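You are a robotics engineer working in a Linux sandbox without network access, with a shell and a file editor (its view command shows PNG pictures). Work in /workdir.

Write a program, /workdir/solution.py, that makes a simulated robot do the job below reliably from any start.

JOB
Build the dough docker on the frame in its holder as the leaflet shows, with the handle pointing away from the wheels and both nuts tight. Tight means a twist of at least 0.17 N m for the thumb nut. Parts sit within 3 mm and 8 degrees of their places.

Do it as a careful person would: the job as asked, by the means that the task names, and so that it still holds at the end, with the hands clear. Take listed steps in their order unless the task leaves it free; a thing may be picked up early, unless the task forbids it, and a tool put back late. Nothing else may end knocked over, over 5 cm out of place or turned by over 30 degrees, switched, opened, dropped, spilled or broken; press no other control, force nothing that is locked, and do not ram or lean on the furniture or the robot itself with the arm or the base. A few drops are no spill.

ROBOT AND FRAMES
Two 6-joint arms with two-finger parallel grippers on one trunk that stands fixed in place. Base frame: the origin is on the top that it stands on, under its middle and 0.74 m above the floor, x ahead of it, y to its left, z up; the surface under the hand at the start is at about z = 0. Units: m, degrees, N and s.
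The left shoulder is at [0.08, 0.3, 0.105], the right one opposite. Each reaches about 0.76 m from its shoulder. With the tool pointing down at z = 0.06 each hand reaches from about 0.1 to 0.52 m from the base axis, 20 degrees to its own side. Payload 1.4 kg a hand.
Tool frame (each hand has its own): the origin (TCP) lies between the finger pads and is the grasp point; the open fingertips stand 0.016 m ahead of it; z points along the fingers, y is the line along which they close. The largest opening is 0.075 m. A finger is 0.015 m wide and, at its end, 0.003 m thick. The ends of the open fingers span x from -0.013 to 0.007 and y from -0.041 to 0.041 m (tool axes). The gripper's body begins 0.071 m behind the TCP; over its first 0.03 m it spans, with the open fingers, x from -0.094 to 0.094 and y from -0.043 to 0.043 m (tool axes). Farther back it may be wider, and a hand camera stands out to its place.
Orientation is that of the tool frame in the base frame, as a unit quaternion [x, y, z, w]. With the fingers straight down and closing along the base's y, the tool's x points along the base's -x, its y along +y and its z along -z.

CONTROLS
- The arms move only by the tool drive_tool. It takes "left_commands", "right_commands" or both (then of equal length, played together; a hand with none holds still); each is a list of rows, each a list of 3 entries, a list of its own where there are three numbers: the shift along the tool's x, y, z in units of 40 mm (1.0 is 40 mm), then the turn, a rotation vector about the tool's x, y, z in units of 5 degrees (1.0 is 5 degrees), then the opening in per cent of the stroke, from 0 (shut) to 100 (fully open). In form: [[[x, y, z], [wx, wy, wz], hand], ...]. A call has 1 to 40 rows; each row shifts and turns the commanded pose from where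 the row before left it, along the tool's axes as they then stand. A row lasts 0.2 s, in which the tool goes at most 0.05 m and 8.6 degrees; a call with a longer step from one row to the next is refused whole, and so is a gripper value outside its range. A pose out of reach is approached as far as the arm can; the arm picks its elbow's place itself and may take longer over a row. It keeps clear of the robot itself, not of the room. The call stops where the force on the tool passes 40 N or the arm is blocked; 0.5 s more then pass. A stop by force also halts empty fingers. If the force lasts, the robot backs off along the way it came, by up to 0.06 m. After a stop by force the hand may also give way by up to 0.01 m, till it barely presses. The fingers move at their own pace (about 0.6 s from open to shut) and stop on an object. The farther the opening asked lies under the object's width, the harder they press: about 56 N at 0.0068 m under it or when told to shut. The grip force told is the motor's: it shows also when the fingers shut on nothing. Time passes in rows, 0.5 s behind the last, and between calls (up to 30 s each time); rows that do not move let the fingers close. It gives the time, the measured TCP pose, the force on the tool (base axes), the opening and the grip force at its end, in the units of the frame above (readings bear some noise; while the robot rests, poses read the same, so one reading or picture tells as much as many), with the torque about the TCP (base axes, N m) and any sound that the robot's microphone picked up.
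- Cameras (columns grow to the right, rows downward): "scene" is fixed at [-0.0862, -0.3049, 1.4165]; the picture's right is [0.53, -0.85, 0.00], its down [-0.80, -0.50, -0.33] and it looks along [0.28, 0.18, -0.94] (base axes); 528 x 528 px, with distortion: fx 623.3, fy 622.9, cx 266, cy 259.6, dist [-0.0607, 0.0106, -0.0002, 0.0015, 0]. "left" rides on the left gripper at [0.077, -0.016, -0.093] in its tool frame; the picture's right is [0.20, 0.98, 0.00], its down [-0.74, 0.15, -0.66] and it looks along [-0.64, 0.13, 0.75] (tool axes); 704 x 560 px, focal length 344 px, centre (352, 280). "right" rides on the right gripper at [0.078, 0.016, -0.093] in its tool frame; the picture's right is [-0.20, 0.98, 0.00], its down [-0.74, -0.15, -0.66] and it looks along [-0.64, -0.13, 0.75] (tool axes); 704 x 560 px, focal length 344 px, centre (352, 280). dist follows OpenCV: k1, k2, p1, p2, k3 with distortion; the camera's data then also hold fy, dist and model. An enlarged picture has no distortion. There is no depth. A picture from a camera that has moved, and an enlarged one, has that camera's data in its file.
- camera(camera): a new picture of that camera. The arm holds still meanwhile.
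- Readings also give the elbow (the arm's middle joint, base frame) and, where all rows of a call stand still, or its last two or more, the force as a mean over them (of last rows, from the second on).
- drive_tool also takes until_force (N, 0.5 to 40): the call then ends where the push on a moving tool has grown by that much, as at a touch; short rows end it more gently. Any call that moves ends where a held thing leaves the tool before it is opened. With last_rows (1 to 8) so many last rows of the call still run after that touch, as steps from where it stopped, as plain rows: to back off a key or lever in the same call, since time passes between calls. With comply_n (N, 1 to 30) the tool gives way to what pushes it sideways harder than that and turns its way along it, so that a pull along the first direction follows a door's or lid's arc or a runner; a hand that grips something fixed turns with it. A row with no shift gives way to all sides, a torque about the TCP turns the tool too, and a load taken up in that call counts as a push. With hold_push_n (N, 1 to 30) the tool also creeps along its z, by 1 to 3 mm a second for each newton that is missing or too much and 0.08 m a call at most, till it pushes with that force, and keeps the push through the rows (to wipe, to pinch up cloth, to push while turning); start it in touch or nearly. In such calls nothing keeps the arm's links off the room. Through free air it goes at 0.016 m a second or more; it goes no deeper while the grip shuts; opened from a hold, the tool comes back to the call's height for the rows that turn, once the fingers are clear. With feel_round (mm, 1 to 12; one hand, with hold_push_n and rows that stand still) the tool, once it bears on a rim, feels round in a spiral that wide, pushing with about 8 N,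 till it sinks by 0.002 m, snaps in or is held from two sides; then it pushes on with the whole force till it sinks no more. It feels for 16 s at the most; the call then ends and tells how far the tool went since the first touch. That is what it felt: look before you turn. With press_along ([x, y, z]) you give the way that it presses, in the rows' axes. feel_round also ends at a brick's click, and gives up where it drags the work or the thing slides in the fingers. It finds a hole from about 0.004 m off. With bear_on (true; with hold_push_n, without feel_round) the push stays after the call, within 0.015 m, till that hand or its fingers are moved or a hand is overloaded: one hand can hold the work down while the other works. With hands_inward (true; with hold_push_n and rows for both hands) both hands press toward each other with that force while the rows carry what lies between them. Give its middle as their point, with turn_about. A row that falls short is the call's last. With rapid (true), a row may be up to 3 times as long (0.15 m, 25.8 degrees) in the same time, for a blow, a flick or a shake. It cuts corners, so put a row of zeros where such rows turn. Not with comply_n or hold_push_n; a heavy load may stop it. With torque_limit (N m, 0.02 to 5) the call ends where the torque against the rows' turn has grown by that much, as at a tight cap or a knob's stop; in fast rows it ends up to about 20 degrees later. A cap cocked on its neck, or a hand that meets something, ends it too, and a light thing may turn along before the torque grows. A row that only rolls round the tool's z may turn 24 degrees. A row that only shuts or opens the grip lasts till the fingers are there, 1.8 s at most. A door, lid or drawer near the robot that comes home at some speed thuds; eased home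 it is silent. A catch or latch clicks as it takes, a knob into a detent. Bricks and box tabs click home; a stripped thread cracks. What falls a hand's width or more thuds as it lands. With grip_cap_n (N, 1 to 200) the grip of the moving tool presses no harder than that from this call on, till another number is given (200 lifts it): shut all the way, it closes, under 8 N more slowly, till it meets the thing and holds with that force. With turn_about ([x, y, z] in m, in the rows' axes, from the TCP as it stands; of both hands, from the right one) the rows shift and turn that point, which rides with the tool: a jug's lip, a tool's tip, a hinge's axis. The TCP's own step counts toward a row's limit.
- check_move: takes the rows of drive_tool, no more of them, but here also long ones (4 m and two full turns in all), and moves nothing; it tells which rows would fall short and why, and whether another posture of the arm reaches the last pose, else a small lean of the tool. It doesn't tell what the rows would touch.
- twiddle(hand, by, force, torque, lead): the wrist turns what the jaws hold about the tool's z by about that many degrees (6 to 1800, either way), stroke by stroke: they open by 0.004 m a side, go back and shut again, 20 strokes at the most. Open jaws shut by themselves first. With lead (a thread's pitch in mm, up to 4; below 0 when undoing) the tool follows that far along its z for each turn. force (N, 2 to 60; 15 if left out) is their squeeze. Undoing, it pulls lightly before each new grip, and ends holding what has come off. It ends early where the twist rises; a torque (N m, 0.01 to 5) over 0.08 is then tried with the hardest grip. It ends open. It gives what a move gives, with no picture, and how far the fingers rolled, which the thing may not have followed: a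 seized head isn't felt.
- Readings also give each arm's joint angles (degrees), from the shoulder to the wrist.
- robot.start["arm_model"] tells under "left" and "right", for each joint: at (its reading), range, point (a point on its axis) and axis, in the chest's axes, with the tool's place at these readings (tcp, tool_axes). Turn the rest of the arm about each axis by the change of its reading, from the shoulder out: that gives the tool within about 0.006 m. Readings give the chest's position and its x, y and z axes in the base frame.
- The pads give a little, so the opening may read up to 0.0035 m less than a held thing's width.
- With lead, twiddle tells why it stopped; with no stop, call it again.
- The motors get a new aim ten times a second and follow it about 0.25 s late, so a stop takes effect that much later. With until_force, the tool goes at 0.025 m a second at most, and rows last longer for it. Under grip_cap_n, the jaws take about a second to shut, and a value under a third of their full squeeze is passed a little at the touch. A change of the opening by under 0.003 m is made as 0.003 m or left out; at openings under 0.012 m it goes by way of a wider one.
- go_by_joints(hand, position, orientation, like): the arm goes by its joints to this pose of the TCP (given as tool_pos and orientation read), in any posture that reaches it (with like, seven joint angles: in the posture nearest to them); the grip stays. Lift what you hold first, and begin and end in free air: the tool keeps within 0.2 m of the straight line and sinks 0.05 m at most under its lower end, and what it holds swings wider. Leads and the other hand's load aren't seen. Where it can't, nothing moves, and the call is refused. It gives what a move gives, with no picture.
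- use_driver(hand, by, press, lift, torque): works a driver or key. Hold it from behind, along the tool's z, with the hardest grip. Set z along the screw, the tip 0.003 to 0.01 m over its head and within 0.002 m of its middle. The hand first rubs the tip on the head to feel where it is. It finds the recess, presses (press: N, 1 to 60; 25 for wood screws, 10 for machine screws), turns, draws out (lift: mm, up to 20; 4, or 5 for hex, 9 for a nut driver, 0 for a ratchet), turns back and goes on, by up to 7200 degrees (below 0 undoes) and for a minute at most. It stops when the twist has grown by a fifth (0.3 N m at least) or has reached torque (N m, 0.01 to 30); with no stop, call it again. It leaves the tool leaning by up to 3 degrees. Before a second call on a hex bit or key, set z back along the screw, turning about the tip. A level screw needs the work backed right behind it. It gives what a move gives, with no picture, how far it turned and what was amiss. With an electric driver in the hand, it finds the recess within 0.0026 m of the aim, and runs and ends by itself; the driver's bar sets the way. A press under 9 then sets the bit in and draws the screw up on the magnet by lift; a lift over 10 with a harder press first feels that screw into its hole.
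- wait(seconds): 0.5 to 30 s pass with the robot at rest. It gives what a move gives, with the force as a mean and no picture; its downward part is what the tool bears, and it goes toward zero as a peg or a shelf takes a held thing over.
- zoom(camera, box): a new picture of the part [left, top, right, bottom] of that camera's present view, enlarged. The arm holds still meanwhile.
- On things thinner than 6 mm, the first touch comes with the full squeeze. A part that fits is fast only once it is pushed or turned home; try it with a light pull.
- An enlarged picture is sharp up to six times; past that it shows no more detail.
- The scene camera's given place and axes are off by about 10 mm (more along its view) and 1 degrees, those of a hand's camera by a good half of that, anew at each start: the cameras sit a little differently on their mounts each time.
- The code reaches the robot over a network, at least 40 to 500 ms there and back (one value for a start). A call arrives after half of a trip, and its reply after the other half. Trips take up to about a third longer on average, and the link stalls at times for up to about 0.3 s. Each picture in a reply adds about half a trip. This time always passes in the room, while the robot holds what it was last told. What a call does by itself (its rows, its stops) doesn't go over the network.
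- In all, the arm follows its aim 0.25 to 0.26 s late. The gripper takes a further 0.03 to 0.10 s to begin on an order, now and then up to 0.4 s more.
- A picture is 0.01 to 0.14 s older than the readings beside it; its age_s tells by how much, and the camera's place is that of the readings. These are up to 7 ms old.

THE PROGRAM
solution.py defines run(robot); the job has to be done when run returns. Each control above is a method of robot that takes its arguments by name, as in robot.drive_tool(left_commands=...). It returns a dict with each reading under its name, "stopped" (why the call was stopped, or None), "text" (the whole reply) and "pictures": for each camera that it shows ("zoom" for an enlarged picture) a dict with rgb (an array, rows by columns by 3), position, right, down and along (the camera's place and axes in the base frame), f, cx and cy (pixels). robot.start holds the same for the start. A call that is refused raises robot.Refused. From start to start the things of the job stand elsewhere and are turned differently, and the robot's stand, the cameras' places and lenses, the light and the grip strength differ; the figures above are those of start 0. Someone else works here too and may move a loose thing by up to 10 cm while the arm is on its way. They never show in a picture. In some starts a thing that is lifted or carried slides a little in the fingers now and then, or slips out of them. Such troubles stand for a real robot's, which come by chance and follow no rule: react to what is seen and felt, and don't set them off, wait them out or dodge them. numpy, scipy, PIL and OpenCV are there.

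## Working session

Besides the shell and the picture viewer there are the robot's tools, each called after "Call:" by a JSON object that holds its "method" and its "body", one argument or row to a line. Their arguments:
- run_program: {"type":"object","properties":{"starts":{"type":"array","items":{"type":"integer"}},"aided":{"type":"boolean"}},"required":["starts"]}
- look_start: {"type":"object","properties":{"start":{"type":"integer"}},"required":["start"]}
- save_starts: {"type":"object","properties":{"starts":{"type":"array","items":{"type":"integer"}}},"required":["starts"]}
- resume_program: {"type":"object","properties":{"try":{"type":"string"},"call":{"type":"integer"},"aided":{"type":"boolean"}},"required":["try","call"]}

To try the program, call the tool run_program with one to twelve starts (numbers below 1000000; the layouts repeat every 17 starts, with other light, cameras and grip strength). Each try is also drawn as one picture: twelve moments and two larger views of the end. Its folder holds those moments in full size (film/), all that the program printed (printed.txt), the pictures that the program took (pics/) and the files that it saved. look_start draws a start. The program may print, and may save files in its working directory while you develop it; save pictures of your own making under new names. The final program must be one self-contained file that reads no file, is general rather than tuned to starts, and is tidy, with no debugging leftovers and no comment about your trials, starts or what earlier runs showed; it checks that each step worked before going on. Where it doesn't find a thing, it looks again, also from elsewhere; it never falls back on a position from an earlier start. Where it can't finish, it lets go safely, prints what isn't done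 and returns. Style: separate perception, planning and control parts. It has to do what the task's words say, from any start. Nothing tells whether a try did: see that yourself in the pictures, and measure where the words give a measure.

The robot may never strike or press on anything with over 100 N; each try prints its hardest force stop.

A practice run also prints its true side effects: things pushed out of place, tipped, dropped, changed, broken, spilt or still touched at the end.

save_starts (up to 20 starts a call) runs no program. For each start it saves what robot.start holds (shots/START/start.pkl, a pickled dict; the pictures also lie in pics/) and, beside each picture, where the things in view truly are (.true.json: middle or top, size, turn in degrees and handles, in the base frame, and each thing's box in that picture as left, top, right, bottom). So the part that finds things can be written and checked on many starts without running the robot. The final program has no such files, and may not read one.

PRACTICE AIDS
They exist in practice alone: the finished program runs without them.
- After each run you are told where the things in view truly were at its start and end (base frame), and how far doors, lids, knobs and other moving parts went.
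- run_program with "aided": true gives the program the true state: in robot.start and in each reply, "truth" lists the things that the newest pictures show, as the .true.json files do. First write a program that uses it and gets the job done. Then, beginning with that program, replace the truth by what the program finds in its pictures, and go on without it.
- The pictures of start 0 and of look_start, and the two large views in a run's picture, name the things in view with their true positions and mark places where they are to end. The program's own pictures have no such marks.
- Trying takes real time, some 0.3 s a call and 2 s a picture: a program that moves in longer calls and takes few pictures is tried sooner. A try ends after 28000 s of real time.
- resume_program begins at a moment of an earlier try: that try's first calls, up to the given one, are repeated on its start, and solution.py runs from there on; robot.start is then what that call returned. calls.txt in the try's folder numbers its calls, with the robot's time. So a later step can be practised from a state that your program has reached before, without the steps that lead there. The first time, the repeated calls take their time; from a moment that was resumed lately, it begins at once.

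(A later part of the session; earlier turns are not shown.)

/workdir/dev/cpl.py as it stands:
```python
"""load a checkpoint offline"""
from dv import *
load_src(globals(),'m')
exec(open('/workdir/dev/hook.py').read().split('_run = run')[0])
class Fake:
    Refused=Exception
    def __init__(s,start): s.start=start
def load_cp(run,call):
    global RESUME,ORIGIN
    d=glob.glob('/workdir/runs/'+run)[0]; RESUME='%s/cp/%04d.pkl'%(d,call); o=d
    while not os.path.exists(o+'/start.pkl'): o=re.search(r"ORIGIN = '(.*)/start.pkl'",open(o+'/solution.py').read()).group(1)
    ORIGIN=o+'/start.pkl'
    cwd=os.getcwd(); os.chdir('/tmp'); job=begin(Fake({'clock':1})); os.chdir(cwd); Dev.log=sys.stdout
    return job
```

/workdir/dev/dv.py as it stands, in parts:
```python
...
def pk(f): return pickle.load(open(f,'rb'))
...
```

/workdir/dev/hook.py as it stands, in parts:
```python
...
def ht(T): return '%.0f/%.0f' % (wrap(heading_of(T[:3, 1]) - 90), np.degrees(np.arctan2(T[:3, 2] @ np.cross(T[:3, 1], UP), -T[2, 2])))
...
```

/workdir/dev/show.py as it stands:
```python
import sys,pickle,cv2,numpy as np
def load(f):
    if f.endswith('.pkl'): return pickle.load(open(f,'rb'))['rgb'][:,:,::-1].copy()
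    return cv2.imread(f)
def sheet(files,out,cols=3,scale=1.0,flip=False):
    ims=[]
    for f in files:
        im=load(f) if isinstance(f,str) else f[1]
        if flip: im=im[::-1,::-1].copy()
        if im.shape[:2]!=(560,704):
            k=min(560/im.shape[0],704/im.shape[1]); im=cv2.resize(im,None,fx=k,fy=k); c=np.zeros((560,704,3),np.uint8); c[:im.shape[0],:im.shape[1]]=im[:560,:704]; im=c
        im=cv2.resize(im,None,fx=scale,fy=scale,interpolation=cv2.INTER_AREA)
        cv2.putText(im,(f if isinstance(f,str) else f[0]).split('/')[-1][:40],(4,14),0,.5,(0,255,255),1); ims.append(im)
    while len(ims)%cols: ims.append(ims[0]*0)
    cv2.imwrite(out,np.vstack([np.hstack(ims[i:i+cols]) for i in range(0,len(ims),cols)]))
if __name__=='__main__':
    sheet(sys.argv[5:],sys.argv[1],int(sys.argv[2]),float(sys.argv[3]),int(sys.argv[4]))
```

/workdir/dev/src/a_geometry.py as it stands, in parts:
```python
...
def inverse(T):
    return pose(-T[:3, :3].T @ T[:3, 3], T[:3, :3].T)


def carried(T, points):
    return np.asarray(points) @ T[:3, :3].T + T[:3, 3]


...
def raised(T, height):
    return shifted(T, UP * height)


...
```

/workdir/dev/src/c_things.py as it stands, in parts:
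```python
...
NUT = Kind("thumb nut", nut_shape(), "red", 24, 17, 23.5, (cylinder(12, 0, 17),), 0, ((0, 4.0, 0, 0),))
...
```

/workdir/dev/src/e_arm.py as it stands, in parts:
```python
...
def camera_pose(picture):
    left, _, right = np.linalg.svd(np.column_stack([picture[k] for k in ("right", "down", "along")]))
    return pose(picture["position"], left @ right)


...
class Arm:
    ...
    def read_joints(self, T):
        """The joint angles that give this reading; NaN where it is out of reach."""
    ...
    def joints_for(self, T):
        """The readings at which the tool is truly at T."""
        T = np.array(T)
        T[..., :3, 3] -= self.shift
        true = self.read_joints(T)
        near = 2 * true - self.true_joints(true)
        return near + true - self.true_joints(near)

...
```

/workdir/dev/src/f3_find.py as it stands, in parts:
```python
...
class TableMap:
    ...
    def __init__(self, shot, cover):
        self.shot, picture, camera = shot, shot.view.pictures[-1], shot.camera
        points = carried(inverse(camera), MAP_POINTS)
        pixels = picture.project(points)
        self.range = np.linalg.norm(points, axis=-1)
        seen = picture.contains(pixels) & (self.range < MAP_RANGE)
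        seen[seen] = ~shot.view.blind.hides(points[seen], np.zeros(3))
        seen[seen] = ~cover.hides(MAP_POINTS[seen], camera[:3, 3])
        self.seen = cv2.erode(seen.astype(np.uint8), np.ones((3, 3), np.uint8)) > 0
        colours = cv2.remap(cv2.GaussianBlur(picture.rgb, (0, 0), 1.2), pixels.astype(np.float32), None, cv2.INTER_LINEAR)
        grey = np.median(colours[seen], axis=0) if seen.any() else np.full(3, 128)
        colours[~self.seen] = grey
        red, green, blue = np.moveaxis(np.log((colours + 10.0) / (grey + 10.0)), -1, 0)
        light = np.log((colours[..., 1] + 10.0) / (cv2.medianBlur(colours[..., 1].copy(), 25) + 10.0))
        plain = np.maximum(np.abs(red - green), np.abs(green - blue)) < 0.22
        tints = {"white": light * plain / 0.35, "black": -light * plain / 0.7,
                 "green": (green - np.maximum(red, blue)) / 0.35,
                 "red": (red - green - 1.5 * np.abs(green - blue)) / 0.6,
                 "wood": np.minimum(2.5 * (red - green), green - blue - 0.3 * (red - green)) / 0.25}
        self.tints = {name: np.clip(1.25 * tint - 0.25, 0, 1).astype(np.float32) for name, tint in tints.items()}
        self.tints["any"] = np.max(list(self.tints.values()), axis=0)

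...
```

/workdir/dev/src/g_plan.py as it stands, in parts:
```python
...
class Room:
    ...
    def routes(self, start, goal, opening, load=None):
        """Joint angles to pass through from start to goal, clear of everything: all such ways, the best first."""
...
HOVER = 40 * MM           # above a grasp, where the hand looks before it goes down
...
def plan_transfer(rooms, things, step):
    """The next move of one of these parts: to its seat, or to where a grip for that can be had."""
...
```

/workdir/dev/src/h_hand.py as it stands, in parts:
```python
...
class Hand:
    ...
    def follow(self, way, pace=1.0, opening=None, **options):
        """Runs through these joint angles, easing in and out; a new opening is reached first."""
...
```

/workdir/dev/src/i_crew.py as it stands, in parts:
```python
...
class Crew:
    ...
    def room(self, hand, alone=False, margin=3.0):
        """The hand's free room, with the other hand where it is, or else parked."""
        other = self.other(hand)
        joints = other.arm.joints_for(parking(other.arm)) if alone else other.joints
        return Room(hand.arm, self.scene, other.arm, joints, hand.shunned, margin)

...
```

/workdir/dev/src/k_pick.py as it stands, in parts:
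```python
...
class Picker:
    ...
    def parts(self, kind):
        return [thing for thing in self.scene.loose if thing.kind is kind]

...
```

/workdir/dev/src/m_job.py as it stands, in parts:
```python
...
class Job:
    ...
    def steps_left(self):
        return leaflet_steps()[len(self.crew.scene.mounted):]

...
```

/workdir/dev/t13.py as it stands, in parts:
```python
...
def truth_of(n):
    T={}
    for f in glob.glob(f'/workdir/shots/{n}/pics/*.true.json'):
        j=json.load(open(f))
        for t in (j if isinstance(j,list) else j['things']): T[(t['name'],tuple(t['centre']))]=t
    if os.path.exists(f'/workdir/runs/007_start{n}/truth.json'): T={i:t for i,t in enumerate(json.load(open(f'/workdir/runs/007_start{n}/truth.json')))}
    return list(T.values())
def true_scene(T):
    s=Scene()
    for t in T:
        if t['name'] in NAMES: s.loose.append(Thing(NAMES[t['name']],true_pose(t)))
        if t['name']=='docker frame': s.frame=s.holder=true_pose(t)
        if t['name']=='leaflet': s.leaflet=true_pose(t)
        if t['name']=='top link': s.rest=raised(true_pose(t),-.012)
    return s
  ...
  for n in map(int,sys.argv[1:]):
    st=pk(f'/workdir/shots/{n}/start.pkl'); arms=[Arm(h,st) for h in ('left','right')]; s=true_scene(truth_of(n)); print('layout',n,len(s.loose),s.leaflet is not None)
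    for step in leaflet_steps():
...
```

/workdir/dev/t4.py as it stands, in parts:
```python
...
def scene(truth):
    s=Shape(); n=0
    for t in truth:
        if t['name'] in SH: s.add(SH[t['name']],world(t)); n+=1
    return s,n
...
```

```bash
cd /workdir/dev && export OMP_NUM_THREADS=1 && cat > t44.py <<'E'
from cpl import *
job=load_cp('023_start15',912)
crew=job.crew; hand=crew.hands[1]; step=job.steps_left[0]
rooms=[crew.room(h,alone=True) for h in crew.hands]
tr=plan_transfer(rooms,job.picker.parts(NUT),step)
way=next(rooms[1].routes(hand.joints,hand.arm.joints_for(raised(tr.pick,HOVER)),75))
print(hand.joints,way,hand.opening,hand.asked)
def drive(aims,**k):
    for a in aims: print(a[:3,3]*1e3,ht(a),hand.arm.read_joints(a))
hand.drive=drive; hand.course=hand.joints; hand.follow(way)
E
python t44.py; cat ../runs/023_start15/printed.txt | tail -3; ls ../runs/023_start15/film
```

```text
[-74.5 -23.9 103.3  71.3   0.6  -1.9] [array([10.1, 29.4, 84.4, 36.3,  0.5, -2.2])] 75.0 75.0
[ 133.3 -521.   221.3] -70/29 [-71.6 -21.6 101.6  70.7   0.6  -1.9]
[ 161.8 -530.3  217.7] -64/29 [-66.1 -18.2 100.3  68.5   0.6  -2. ]
[ 198.6 -536.7  212. ] -58/29 [-59.6 -14.   98.9  65.8   0.5  -2. ]
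[ 235.7 -537.4  205.3] -51/29 [-53.4 -10.1  97.5  63.2   0.5  -2.1]
[ 272.4 -532.8  197.7] -45/29 [-47.5  -6.4  96.2  60.8   0.5  -2.1]
[ 308.  -523.4  189.2] -40/30 [-41.9  -2.9  94.9  58.5   0.4  -2.2]
[ 342.  -509.6  180.1] -34/30 [-36.5   0.5  93.7  56.2   0.4  -2.2]
[ 374.  -491.9  170.3] -29/30 [-31.3   3.8  92.5  54.1   0.4  -2.2]
[ 403.5 -470.7  160. ] -24/30 [-26.3   7.   91.4  52.    0.4  -2.2]
[ 430.4 -446.4  149.1] -19/30 [-21.4  10.1  90.3  50.    0.4  -2.3]
[ 454.5 -419.5  137.9] -15/30 [-16.7  13.1  89.3  48.1   0.3  -2.3]
[ 475.6 -390.4  126.3] -10/30 [-12.1  16.   88.2  46.2   0.3  -2.3]
[ 493.6 -359.3  114.3] -5/30 [-7.6 18.8 87.2 44.3  0.3 -2.3]
[ 508.4 -326.8  102. ] -1/30 [-3.3 21.6 86.2 42.5  0.3 -2.3]
[ 520.1 -293.    89.5] 3/30 [ 1.  24.3 85.3 40.7  0.3 -2.4]
[ 528.5 -258.5   76.7] 7/30 [ 5.2 27.  84.3 39.   0.3 -2.4]
[ 533.  -230.4   66.3] 11/30 [ 8.5 29.1 83.6 37.6  0.3 -2.4]
[ 534.4 -216.3   61. ] 12/30 [10.2 30.1 83.2 37.   0.2 -2.4]
handle on the square post, 43 mm up: no grip is found that can seat it
thumb nut on the square post, 120 mm up: stopped in row 6 (right hand): the force on the tool passed its limit at 40 N (the readings are from after the stop); the commanded pose is now the measured one
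The dough docker is built, and both nuts are tight.
00_0s.png
01_50s.png
02_95s.png
03_220s.png
04_339s.png
05_520s.png
06_717s.png
07_893s.png
08_1105s.png
09_1518s.png
10_1869s.png
11_2294s.png
```

View /workdir/runs/023_start15/film.png

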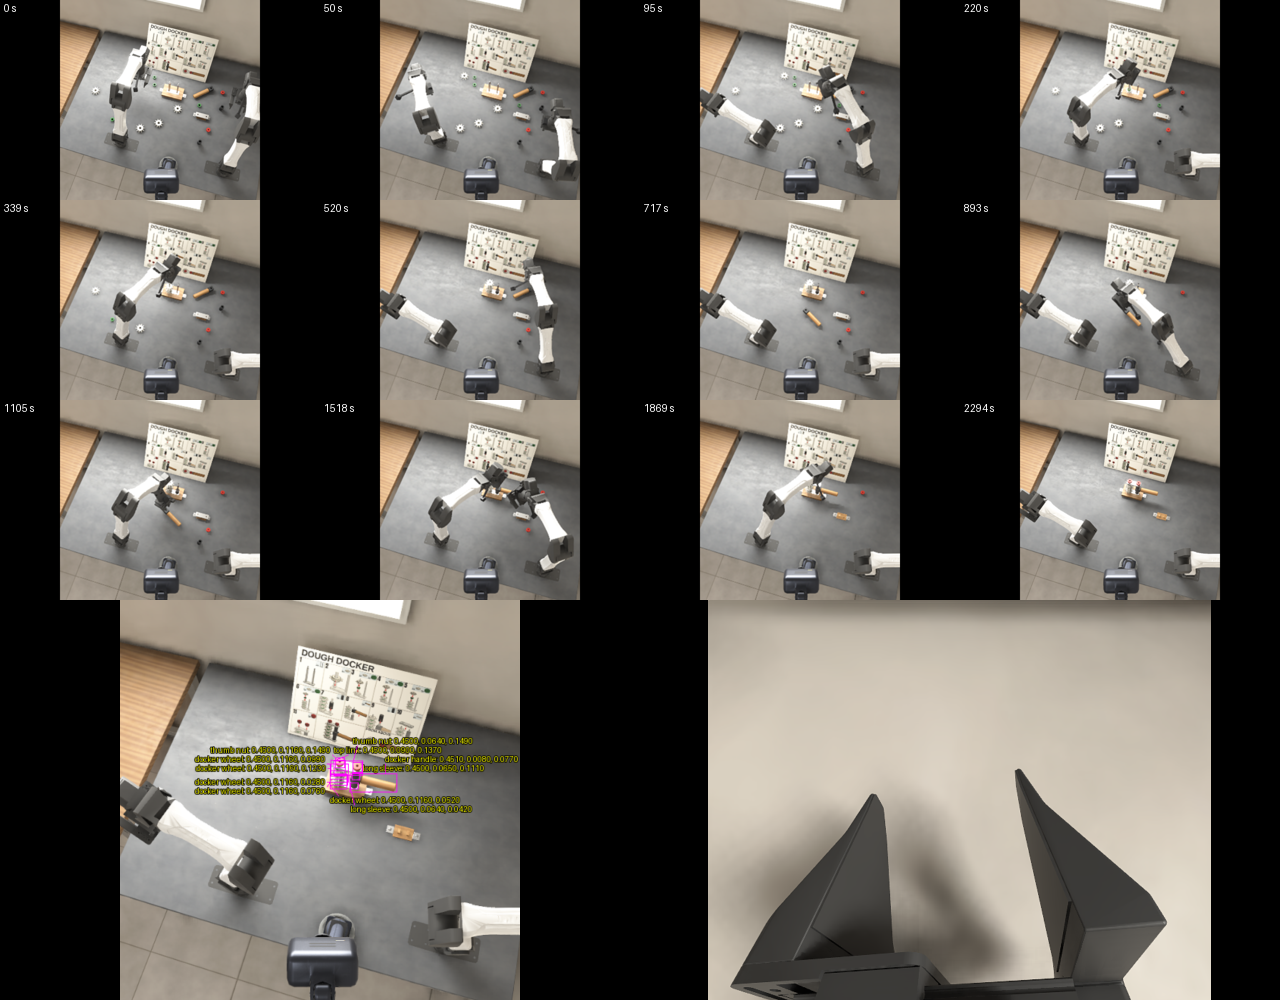

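```bash
cd /workdir/dev && ls /workdir/shots | tr '\n' ' '; ls /workdir/shots/15/pics; python - <<'E'
import cv2,numpy as np,glob
ims=[]
for n in range(17):
    im=cv2.imread(glob.glob(f'/workdir/shots/{n}/pics/*scene.png')[0]); im=cv2.resize(im,(330,330),interpolation=cv2.INTER_AREA); cv2.putText(im,str(n),(5,20),0,.7,(0,255,255),2); ims.append(im)
ims.append(ims[0]*0)
cv2.imwrite('/tmp/a.png',np.vstack([np.hstack(ims[i:i+6]) for i in range(0,18,6)]))
E
```

```text
0 1 10 11 12 13 14 15 16 2 3 4 5 6 7 8 9 000_left.json
000_left.png
000_left.true.json
000_right.json
000_right.png
000_right.true.json
000_scene.json
000_scene.png
000_scene.true.json
```

View /tmp/a.png

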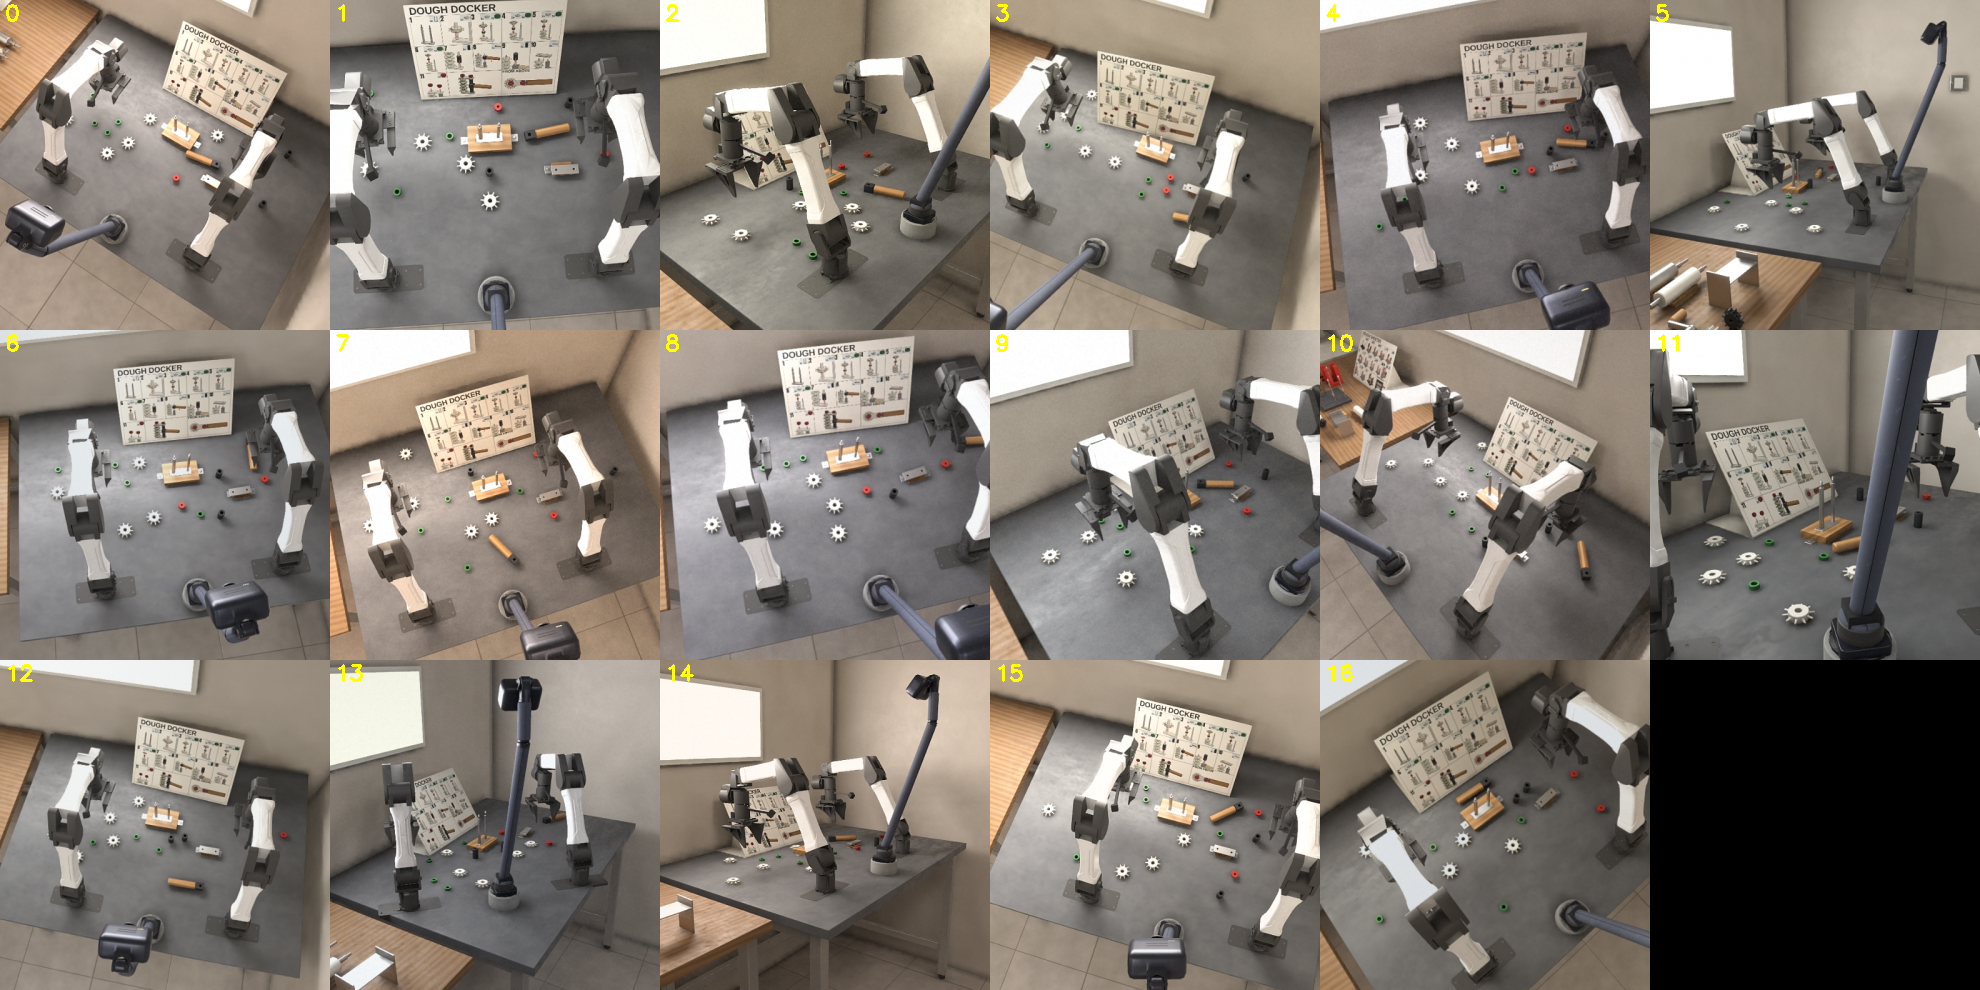

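```bash
cd /workdir/dev && export OMP_NUM_THREADS=1 && cat > t45.py <<'E'
from t13 import *
ims=[]
P=[]
for n in range(17):
    s=true_scene(truth_of(n))
    for t in s.loose: P.append(carried(inverse(s.frame),t.middle)[:2])
    if n in (0,12,15,10,7,13):
        st=pk(f'/workdir/shots/{n}/start.pkl'); p=st['pictures']['scene']; im=cv2.resize(p['rgb'][:,:,::-1].copy(),None,fx=1.2,fy=1.2); C=camera_pose(p)
        for d,c in ((.6,(0,255,0)),(.65,(0,255,255)),(.7,(0,0,255)),(-.55,(0,255,0)),(-.6,(0,255,255))):
            X=carried(inverse(C),carried(s.frame,np.array([(d,y,0) for y in np.arange(-.6,.4,.03)])))
            u=cv2.projectPoints(X,np.zeros(3),np.zeros(3),np.array([[p['f'],0,p['cx']],[0,p['f'],p['cy']],[0,0,1]]),np.array(p.get('dist',[0]*5),float))[0][:,0]*1.2
            for a,x in zip(u,X):
                if x[2]>.1 and np.abs(x[:2]/x[2]).max()<1: cv2.circle(im,tuple(int(v) for v in a),1,c,-1)
        cv2.putText(im,str(n),(5,20),0,.7,(0,255,255),2); ims.append(cv2.resize(im,(634,634)))
P=np.array(P); print(np.sort(P[:,0])[[0,1,2,3,-4,-3,-2,-1]].round(3),np.sort(P[:,1])[[0,1,2,-3,-2,-1]].round(3))
cv2.imwrite('/tmp/a.png',np.vstack([np.hstack(ims[:3]),np.hstack(ims[3:])]))
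E
python t45.py
```

```text
[-0.5  -0.49 -0.49 -0.48  0.45  0.49  0.49  0.5 ] [-0.34 -0.29 -0.28  0.19  0.2   0.25]
```

View /tmp/a.png

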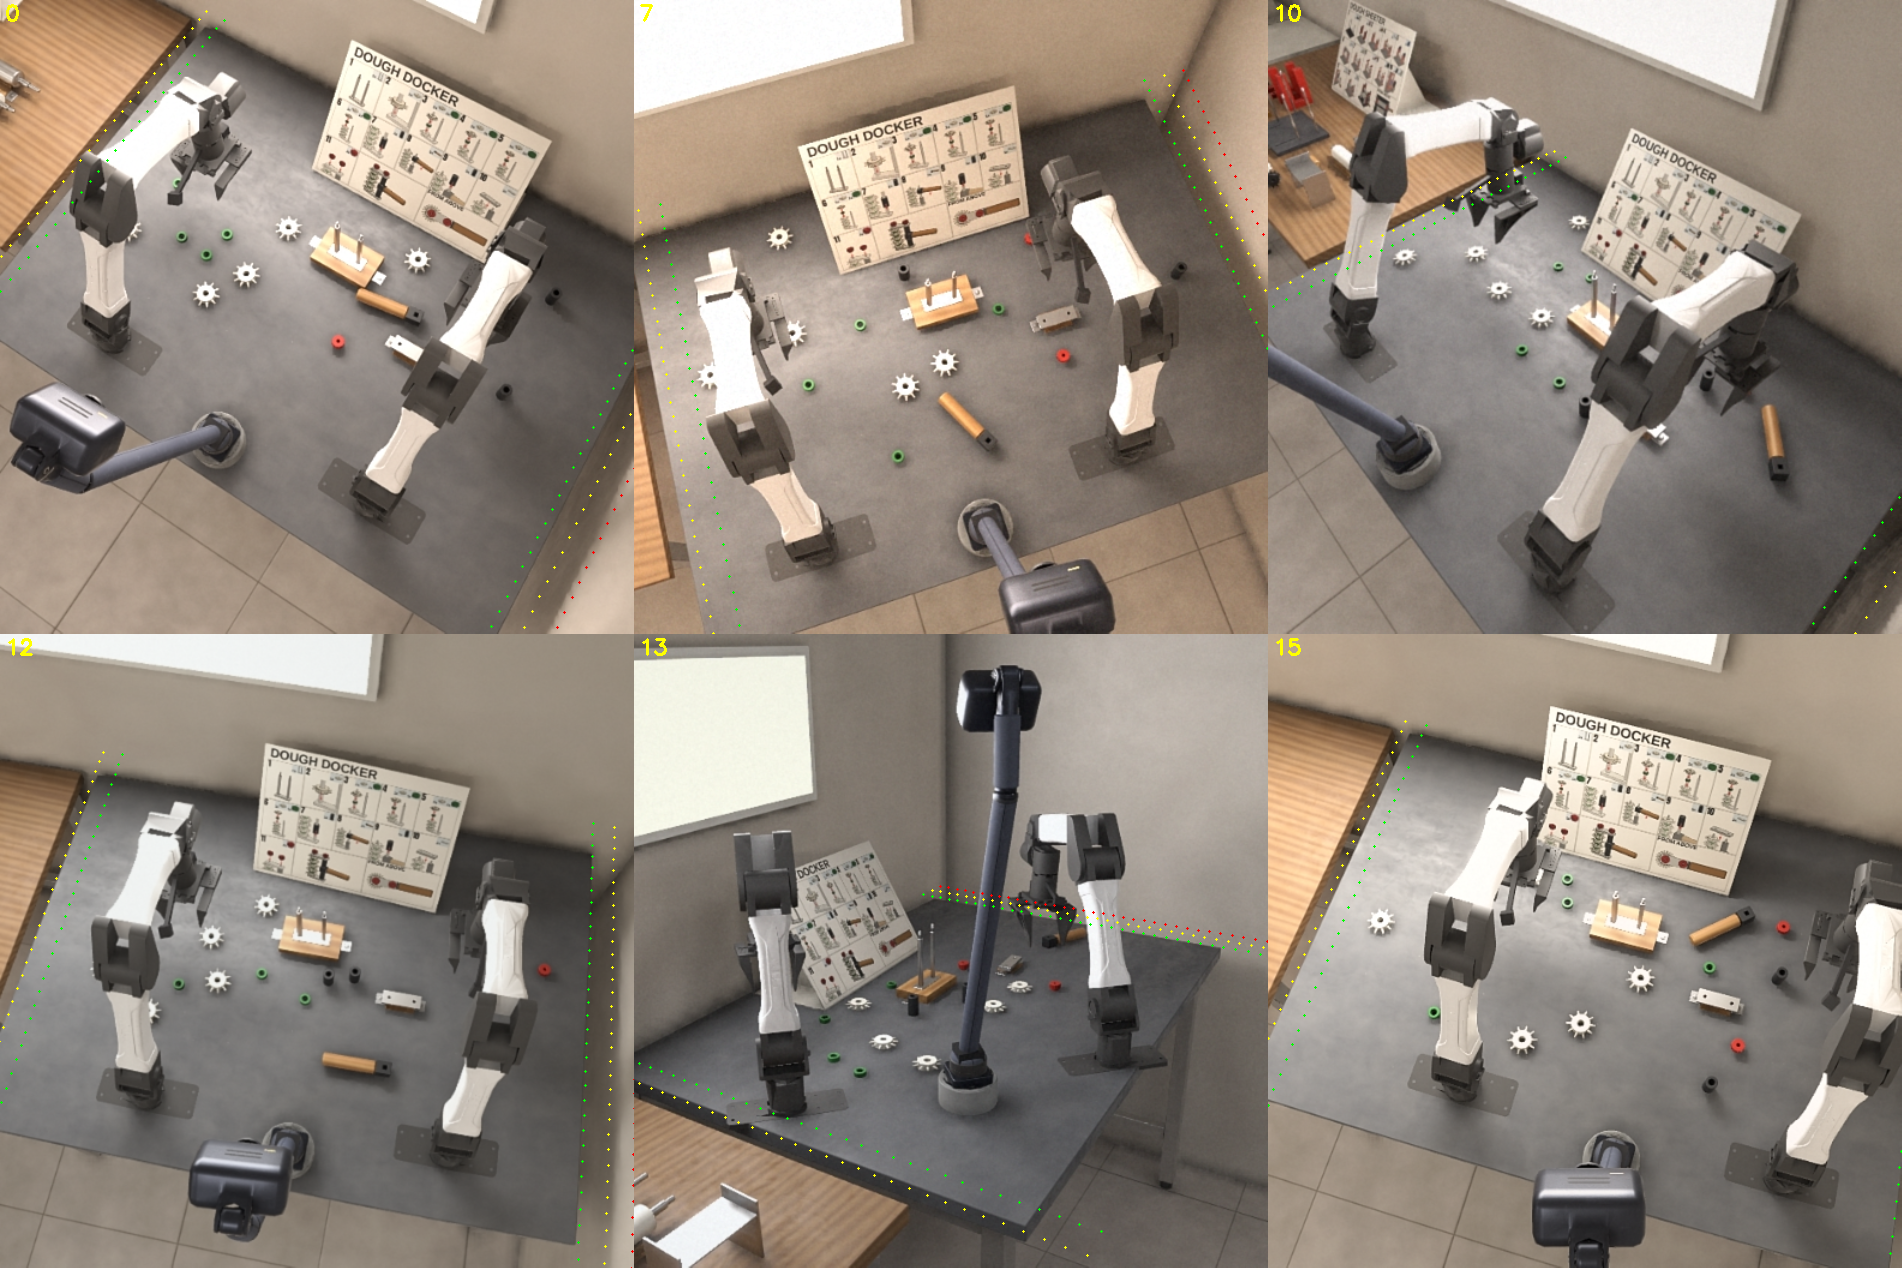

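```bash
cd /workdir/runs; grep -v '  > ' 023_start13/log.txt | awk '$1>=385' | grep -v -E "  down |watch| frame |held" | cut -c1-190 | head -30; grep -E "errors|mount" 023_start13/log.txt; echo; grep -v '  > ' 023_start15/log.txt | awk '$1>=395 && $1<=700' | grep -E "PLAN|twin|sight|SETBACK|seat" | cut -c1-150 | head -40
```

```text
 386   406 POST 0.75 187 0.51 [26.5  0.2 21.7] lean [-0.1 -0.2] seat 21.0
 389   413 checkpoint step 389 real 683 cpu 53
 389   413 PLAN handle on the square post, 43 mm up right [ 0.6 -0.4] -70/45 30.0 False
 392   421 twin 0.84
 392   421 sight handle 0.84 [13.9  5.2 10.9] est-true [-0.3 -1.9 -2.1] yaw -1.1 true tilt 0 est 90.0
 392   421 SETBACK no hand can take it where it is thought to lie
 395   427 glance right [ 0.5 -0.5  0.2] -20/30 1
 395   427 found handle 0.76 [ 663.4 -463.2] 0 est-true [-5.6 -2.2  0. ] yaw -0.5 true tilt 0 est 0.0
 395   427 PLAN handle on the square post, 43 mm up right [ 0.6 -0.4] -69/45 29.3 False
 398   433 twin 0.85
 398   433 sight handle 0.85 [18.1  7.4 10.5] est-true [ 0.1  0.6 -2.5] yaw -0.8 true tilt 0 est 90.0
 398   433 SETBACK no hand can take it where it is thought to lie
 401   440 glance right [ 0.5 -0.5  0.2] -20/30 1
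 401   440 found handle 0.76 [ 663.4 -463.4] 0 est-true [-5.6 -2.4  0. ] yaw -0.8 true tilt 0 est 0.0
 401   440 PLAN handle on the square post, 43 mm up right [ 0.6 -0.4] -70/45 29.3 False
 404   446 twin 0.86
 404   446 sight handle 0.86 [18.1  7.1 10.2] est-true [ 0.3  0.2 -2.8] yaw -0.8 true tilt 0 est 90.0
 404   446 SETBACK no hand can take it where it is thought to lie
 407   452 glance right [ 0.5 -0.5  0.2] -20/30 1
 407   452 found handle 0.75 [ 666.5 -464.3] 0 est-true [-2.5 -3.3  0. ] yaw -0.7 true tilt 0 est 0.0
 407   452 PLAN handle on the square post, 43 mm up right [ 0.6 -0.4] -70/45 29.7 False
 410   459 twin 0.86
 410   459 sight handle 0.86 [14.7  8.4  9.1] est-true [-0.2  0.6 -3.9] yaw -0.8 true tilt 0 est 90.0
 410   459 SETBACK no hand can take it where it is thought to lie
 413   465 glance right [ 0.5 -0.5  0.2] -20/30 1
 413   465 found handle 0.76 [ 659.5 -462. ] 0 est-true [-9.5 -1.   0. ] yaw -0.5 true tilt 0 est 0.0
 413   465 PLAN handle on the square post, 43 mm up right [ 0.6 -0.4] -70/45 29.2 False
 416   471 twin 0.85
 416   471 sight handle 0.85 [22.4  6.5  9.6] est-true [ 0.5  0.9 -3.4] yaw -0.8 true tilt 0 est 90.0
 416   471 SETBACK no hand can take it where it is thought to lie
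   6     2 mount left 0.69 [1.7 4.7 3.6]
  12     5 mount right 0.62 [0.6 0.7 0.6]
  72    54 errors [ 0.  -0.1  0.3  2.4  2.3 -4.2 -0.  -0.  -0.2 -0.3  0.   0.1] [469.6 -42.2 -44.9]
  94    75 errors [-0.6 -0.   0.  -1.6  2.6 -0.3  0.3  0.  -0.2  0.4 -0.2  0. ] [466.9 -43.3 -45.2]

 403   609 PLAN handle on the square post, 43 mm up left [0.3 0.2] -0/10 9.0 False
 406   618 twin 0.58
 406   618 sight handle 0.7 [ 1.7 -0.6  1.3] est-true [ 2.2 -1.8  1.3] yaw 0.2 true tilt 90 est 90.0
 408   621 sight handle 0.7 [-1.  -0.3 -1.4] est-true [ 1.2 -2.  -0. ] yaw 0.0 true tilt 90 est 90.0
 425   654 PLAN handle on the square post, 43 mm up right [ 0.4 -0.3] 29/10 9.0 False
 428   662 twin 0.44
 428   662 sight handle 0.52 [-0.   0.6  0.3] est-true [-26.8 -15.3   0.3] yaw 0.9 true tilt 0 est 90.0
 431   666 sight handle 0.54 [12.1  5.8 -0.5] est-true [-14.9  -9.   -0.2] yaw 0.4 true tilt 0 est 90.0
 446   690 PLAN handle on the square post, 43 mm up left [0.3 0.1] -121/40 3.9 True
 451   704 twin 0.74
 451   704 sight handle 0.75 [-2.7 -6.2 -0.2] est-true [ 0.  -5.8 -0.2] yaw -0.2 true tilt 0 est 0.0
 453   706 twin 0.8
 453   706 sight handle 0.8 [11.3 -4.6 13.7] est-true [ 0.6 -3.7  0.5] yaw 0.2 true tilt 0 est 90.0
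 453   706 PLAN handle on the square post, 43 mm up right [0.3 0.1] 58/10 9.2 False
 458   723 twin 0.7
 458   723 sight handle 0.7 [-10.5  12.3  13.3] est-true [1.3 1.6 0.8] yaw 0.4 true tilt 0 est 180.0
 458   723 PLAN handle on the square post, 43 mm up left [0.3 0.1] -122/40 3.9 True
 463   737 twin 0.7
 463   737 sight handle 0.74 [-1.2 -7.4 -0.9] est-true [-0.4 -5.5 -0.1] yaw -0.2 true tilt 0 est 180.0
 465   739 twin 0.83
 465   739 sight handle 0.83 [-10.1   8.5 -12.2] est-true [ 0.9 -4.1  0.7] yaw 0.2 true tilt 0 est 90.0
 465   739 SETBACK no grip is found that can seat it
 465   739 PLAN handle on the square post, 43 mm up right [0.3 0.1] 58/10 9.2 False
 470   757 twin 0.71
 470   757 sight handle 0.71 [ 12.4  -2.1 -12.9] est-true [2.4 0.6 0.8] yaw 0.3 true tilt 0 est 0.0
 470   757 PLAN handle on the square post, 43 mm up left [0.3 0.1] -122/40 3.9 True
 475   771 twin 0.78
 475   771 sight handle 0.78 [  9.5 -11.   12.9] est-true [ 0.8 -3.5  0.6] yaw 0.2 true tilt 0 est 90.0
 475   771 PLAN handle on the square post, 43 mm up right [0.3 0.1] 58/10 9.2 False
 480   789 twin 0.73
 480   789 sight handle 0.73 [-9.7 11.3 13.1] est-true [2.2 0.9 0.8] yaw 0.3 true tilt 0 est 180.0
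 480   789 PLAN handle on the square post, 43 mm up left [0.3 0.1] -122/40 3.9 True
 485   803 twin 0.78
 485   803 sight handle 0.78 [-12.3   2.7 -12.9] est-true [ 0.8 -3.2  0.8] yaw 0.2 true tilt 0 est 90.0
 485   803 PLAN handle on the square post, 43 mm up right [0.3 0.1] 58/10 9.2 False
 490   821 twin 0.7
 490   821 sight handle 0.7 [ 11.3  -2.2 -12.8] est-true [1.3 1.4 1. ] yaw 0.4 true tilt 0 est 0.0
 490   821 PLAN handle on the square post, 43 mm up left [0.3 0.1] -122/40 3.9 True
 495   835 twin 0.77
 495   835 sight handle 0.74 [-0.8 -6.7 -1.1] est-true [ 0.  -5.1 -0.1] yaw -0.1 true tilt 0 est 0.0
```

```bash
cd /workdir/runs; grep -v '  > ' 023_start5/log.txt | awk '$1>=335' | grep -v -E "  down |watch| frame |held" | cut -c1-190 | head -40; grep -E "errors|mount" 023_start5/log.txt;  grep -v '  > ' 023_start2/log.txt | grep -B12 -A10 "fell short" | cut -c1-200
```

```text
 335   330 sight spacer ring 0.77 [ 1.1 -0.4 -0.3] est-true [-0.4  0.9 -3.7] yaw 0.0 true tilt 0 est 0.0
 336   332    settle [ 0.7 -1.   2.8]
 337   333    settle [ 1.4 -0.3  1.5]
 338   333 sight spacer ring 0.74 [-0.5 -0.8  0.1] est-true [-0.9  0.1 -3.6] yaw 0.0 true tilt 0 est 0.0
 339   334    settle [0.8 0.2 1.2]
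 340   336 gripped 21.6 21.5
 342   337 seat -30/35 0.01
 348   343    settle [-0.2  1.2 -2.7]
 349   344    settle [-0.7  0.8 -2.3]
 350   345    settle [-0.1  0.9  0.3]
 352   346 EDGE 150.0 None 138.81 [-0.6 -0.4 -1. ]
 353   347    settle [0.1 0.1 1.5]
 355   349 EDGE 133.0 None 127.39 [-0.6  0.3 -1.2]
 358   352 POST 0.7 173 0.52 [-25.9   0.4 106.7] lean [0.2 0.2] seat 107.0
 359   353 checkpoint step 359 real 578 cpu 48
 359   353 PLAN wheel on the round post, 96 mm up left [0.2 0.4] 64/30 0.2 True
 362   358 sight wheel 0.68 [-10.3  -7.4   2.6] est-true [14.  19.4  2.6] yaw -2.1 true tilt 0 est 0.0
 364   359 sight wheel 0.02 [23.9 -2.5 14.5] est-true [83.8 57.9 17.1] yaw -16.0 true tilt 0 est 0.0
 364   359 SETBACK the wheel is not where it was seen
 367   361 glance left [0.2 0.4 0.1] 55/0 1
 367   361 found wheel 0.55 [118.6 357.8] 0 est-true [-3.4  3.8  0. ] yaw -0.2 true tilt 0 est 0.0
 367   361 SETBACK no hand can take it where it is thought to lie
 370   364 glance left [0.2 0.4 0.1] 90/0 1
 370   364 found wheel 0.58 [117.9 357.1] 0 est-true [-4.1  3.1  0. ] yaw 0.3 true tilt 0 est 0.0
 370   364 SETBACK no hand can take it where it is thought to lie
 373   366 glance left [0.2 0.4 0.1] 90/0 1
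 373   366 found wheel 0.57 [117.6 357.3] 0 est-true [-4.4  3.3  0. ] yaw 0.2 true tilt 0 est 0.0
 373   366 SETBACK no hand can take it where it is thought to lie
 376   368 glance left [0.2 0.3 0.1] 70/0 1
 376   368 found wheel 0.59 [119.1 358. ] 0 est-true [-2.9  4.   0. ] yaw -0.4 true tilt 0 est 0.0
 376   368 SETBACK no hand can take it where it is thought to lie
 379   370 glance left [0.2 0.3 0.1] 70/0 1
 379   370 found wheel 0.58 [119.8 357.8] 0 est-true [-2.2  3.8  0. ] yaw -0.3 true tilt 0 est 0.0
 379   370 SETBACK no hand can take it where it is thought to lie
 381   373 END real 613 cpu 53
   6     2 mount left 0.67 [-6.7  2.9  0.9]
  12     5 mount right 0.59 [-8.8  0.4  9.1]
  72    53 errors [ 0.   0.1  0.2 -2.3  0.7  1.   0.  -0.  -0.  -0.5 -0.1  0.1] [451.9 -10.3 -89.9]
  94    74 errors [ 0.3 -0.1 -0.   1.6 -1.   0.  -0.   0.3  0.5  0.5  0.1  0. ] [451.1 -11.1 -90.2]
 290   330 held 0.68 343 [ 0.1 -0.  -0.1] [-0.   0.  -0.1] est-true [2.5 1.1 0.1] yaw 0.1 true tilt 1 est 0.6
 290   330 frame 0.49 749 [-25.8  -0.  126.1] lean [-0.4 -0.5] est-true [2.2 1.3 0.4] yaw -0.8 true tilt 0 est 0.1
 290   330 fused [-25.8  -0.  126.1] lean [-0.4 -0.5] true mid [-26.    0.  133.5] tilt 1 frame tilt 0
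 290   330 EDGE 133.0 None 126.12 [ 0.3 -0.8  0.2]
 291   333 down 109 [ 0.1 -0.8  0.6] [3.4, 2.1, 1.9] | wheel [401 -34  76] y-148 t0 | wheel [400 -33 115] y-43 t1 | frame [400 -60  81] y-90 t0
 292   334 down 92 [-0.6 -0.3 -0. ] [0.8, 1.1, 1.2] | wheel [401 -34  76] y-148 t0 | wheel [400 -33 100] y-43 t1 | frame [400 -60  81] y-90 t0
 294   335 POST 0.65 250 0.56 [-25.9  -0.6  93.3] lean [ 0.  -0.5] seat 93.0
 295   338 checkpoint step 295 real 500 cpu 39
 295   338 PLAN spacer ring on the round post, 86 mm up right [0.1 0.3] 130/50 60.5 True
 296   338    refusal right hand would fall short: row 12 (row 12: the arm would m ... (row 12: the arm would meet the other arm; short by 0.004 m and 1.0 de
 296   338 PLAN spacer ring on the round post, 86 mm up right [0.1 0.3] -40/-40 67.4 True
 299   345 sight spacer ring 0.84 [-2.9  3.4  5.3] est-true [-0.4  5.7  5.3] yaw -0.0 true tilt 0 est 0.0
 300   346 SETBACK the right arm fell short
 300   346 SETBACK no hand can take it where it is thought to lie
 305   359 glance left [0.2 0.4 0.1] -30/0 1
 305   359 found spacer ring 0.73 [136.7 295.6] 0 est-true [-1.3  3.6  0. ] yaw -0.0 true tilt 0 est 0.0
 305   359 PLAN spacer ring on the round post, 86 mm up right [0.1 0.3] 130/50 66.1 True
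 308   366    refusal right hand would fall short: row 35 (row 35: the arm would m ... (row 35: the arm would meet the other arm; short by 0.014 m and 0.0 de
 308   366 PLAN spacer ring on the round post, 86 mm up right [0.1 0.3] -40/-40 69.8 True
 311   375 sight spacer ring 0.77 [1.2 2.  5.2] est-true [-0.1  5.7  5.2] yaw -0.0 true tilt 0 est 0.0
 313   376 sight spacer ring 0.8 [ 0.2 -0.1 -0.4] est-true [0.  5.5 4.8] yaw -0.0 true tilt 0 est 0.0
 314   378    settle [ 2.6 -1.1 -1.4]
 315   379    settle [ 2.4 -1.5  0.4]
```

```bash
cd /workdir/runs; python - <<'E'
import re,glob
for d in sorted(glob.glob('023_*')):
    print(d)
    for l in open(d+'/log.txt'):
        if ' sight ' in l and 'handle' not in l:
            m=re.findall(r'\[([^\]]*)\]',l); v=[float(x) for x in m[0].split()]
            if max(map(abs,v[:2]))>12: print('   ',l[:140].rstrip())
        if ' held ' in l:
            m=re.findall(r'\[([^\]]*)\]',l); v=[float(x) for x in m[0].split()]; w=[float(x) for x in m[1].split()]
            if max(map(abs,v))>3 or max(map(abs,w))>5 or float(l.split()[3])<.3: print('   ',l[:140].rstrip())
        if '  > ' in l and 'torque grew' not in l and 'stops so far' not in l: print('   ',l[:170].rstrip())
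E
grep -v '  > ' 023_start15/log.txt | awk '$1>=368 && $1<=403' | cut -c1-170
```

```text
023_start11
023_start13
     208   209 sight wheel 0.7 [  6.8 -16.7   4.2] est-true [-3.1  1.6  4.2] yaw 0.1 true tilt 0 est 0.0
023_start15
     916  1906   > stopped in row 6 (right hand): the force on the tool passed its limit at 40 N (the readings are from after the stop); the commanded pose is now the measure
023_start16
     261   301 sight spacer ring 0.87 [14.2 10.3 -2.5] est-true [-1.9  1.6 -0.3] yaw 0.0 true tilt 0 est 0.0
     479   598 held 0.71 289 [ 4.5 -0.5  1.1] [-0.9  1.2  0.3] est-true [ 0.6  1.2 -0.2] yaw 0.7 true tilt 0 est 89.3
023_start2
     300   346   > right hand out of reach, approached as far as the arm can: row 1 (row 1: the arm would meet the other arm; short by 0.005 m and 0.0 degrees)
     655   973 sight thumb nut 0.1 [19.2 11.3  3.6] est-true [22.4 11.3  3.1] yaw -0.0 true tilt 0 est 0.0
     661   982 sight thumb nut 0.12 [22.5 13.1 13.3] est-true [22.1 12.1 12.8] yaw -0.0 true tilt 0 est 0.0
     667   993 sight thumb nut 0.13 [21.8 11.   7.6] est-true [22.8 11.3  7.1] yaw 0.0 true tilt 0 est 0.0
023_start5
     364   359 sight wheel 0.02 [23.9 -2.5 14.5] est-true [83.8 57.9 17.1] yaw -16.0 true tilt 0 est 0.0
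 368   535 held 0.59 256 [ 0.4  0.  -0. ] [-0.3  0.1  0. ] est-true [0.9 1.  1.3] yaw 0.8 true tilt 1 est 0.3
 372   542 PLAN handle on the square post, 43 mm up left [0.2 0.1] -90/40 2.1 True
 377   555 twin 0.8
 377   555 sight handle 0.8 [13.  -3.6 17.6] est-true [-0.2 -4.6  4.6] yaw -0.2 true tilt 0 est 90.0
 377   555 PLAN handle on the square post, 43 mm up right [0.2 0.1] 90/10 9.0 False
 382   572 twin 0.68
 382   572 sight handle 0.66 [ 0.9  6.1 -2.8] est-true [1.  1.5 1.8] yaw 0.1 true tilt 0 est 90.0
 384   574 twin 0.67
 384   574 sight handle 0.67 [0.2 0.2 0.5] est-true [1.2 1.6 2.2] yaw 0.1 true tilt 0 est 90.0
 385   577    settle [-0.2  1.2  1. ]
 386   577 sight handle 0.64 [-0.5 -1.1 -0.6] est-true [0.9 0.5 1.6] yaw 0.3 true tilt 0 est 90.0
 387   578    settle [ 0.6 -0.1 -1.2]
 388   580 gripped 25.5 22.6
 390   582 held 0.55 191 [-1.3  1.2  0.2] [ 0.6  1.1 -1.3] est-true [ 1.2 -0.4  1.4] yaw 0.5 true tilt 0 est 90.6
 393   588 held 0.58 187 [-0.5 -0.9 -0.4] [-1.7 -0.5 -0.1] est-true [4.6 4.3 1.1] yaw -1.0 true tilt 65 est 23.3
 403   609 glance left [0.2 0.3 0.1] -35/0 1
 403   609 found handle 0.77 [218.7 206.4] 90 est-true [ 0.7 -0.6  0. ] yaw -0.5 true tilt 90 est 90.0
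 403   609 PLAN handle on the square post, 43 mm up left [0.3 0.2] -0/10 9.0 False
```

```bash
cd /workdir/dev; grep -v '  > ' ../runs/023_start15/log.txt | awk '$1>=410 && $1<=446' | cut -c1-170; python show.py /tmp/a.png 2 0.8 0 $(ls ../runs/023_start15/dbg/042[0-9]_glance.jpg | tail -1) ../runs/023_start15/dbg/0428_sight.jpg ../runs/023_start15/dbg/0431_sight.jpg ../runs/023_start2/dbg/0655_sight.jpg
```

```text
 410   625 gripped 25.6 23.0
 412   626 held 0.61 264 [-0.9  0.1  0.4] [ 1.5 -0.8 -0.8] est-true [ 2.4 -0.7 -1.1] yaw -0.7 true tilt 90 est 91.6
 415   632 held 0.54 270 [0.7 0.1 0.1] [-2.3  0.6  0.3] est-true [ 0.7 -4.4 -0.2] yaw 0.9 true tilt 27 est 152.2
 425   654 glance right [ 0.4 -0.3  0.2] 35/15 1
 425   654 found handle 0.61 [ 389.1 -267.5] 90 est-true [-26.9 -15.5   0. ] yaw 0.5 true tilt 0 est 90.0
 425   654 PLAN handle on the square post, 43 mm up right [ 0.4 -0.3] 29/10 9.0 False
 428   662 twin 0.44
 428   662 sight handle 0.52 [-0.   0.6  0.3] est-true [-26.8 -15.3   0.3] yaw 0.9 true tilt 0 est 90.0
 429   665    settle [1.6 0.4 1.3]
 430   666    settle [-0.2 -0.4 -0. ]
 431   666 sight handle 0.54 [12.1  5.8 -0.5] est-true [-14.9  -9.   -0.2] yaw 0.4 true tilt 0 est 90.0
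 432   669    settle [ 0.4 -0.3 -0.8]
 433   671 gripped 25.4 21.5
 435   672 held 0.43 193 [-1.9  0.3 -0.5] [ 3.5 -0.4 -0.1] est-true [-13.8  -8.7  -0.4] yaw -0.0 true tilt 0 est 93.4
 438   678 held 0.48 193 [-1.3 -0.7 -0.1] [-0.  -0.2 -2. ] est-true [ -7.3 -12.6   0.2] yaw -0.0 true tilt 3 est 93.6
 446   690 glance right [ 0.2 -0.   0.2] 25/15 1
 446   690 found handle 0.63 [290.5  52.9] 0 est-true [ 3.5 -0.1  0. ] yaw 0.7 true tilt 0 est 0.0
 446   690 PLAN handle on the square post, 43 mm up left [0.3 0.1] -121/40 3.9 True
```

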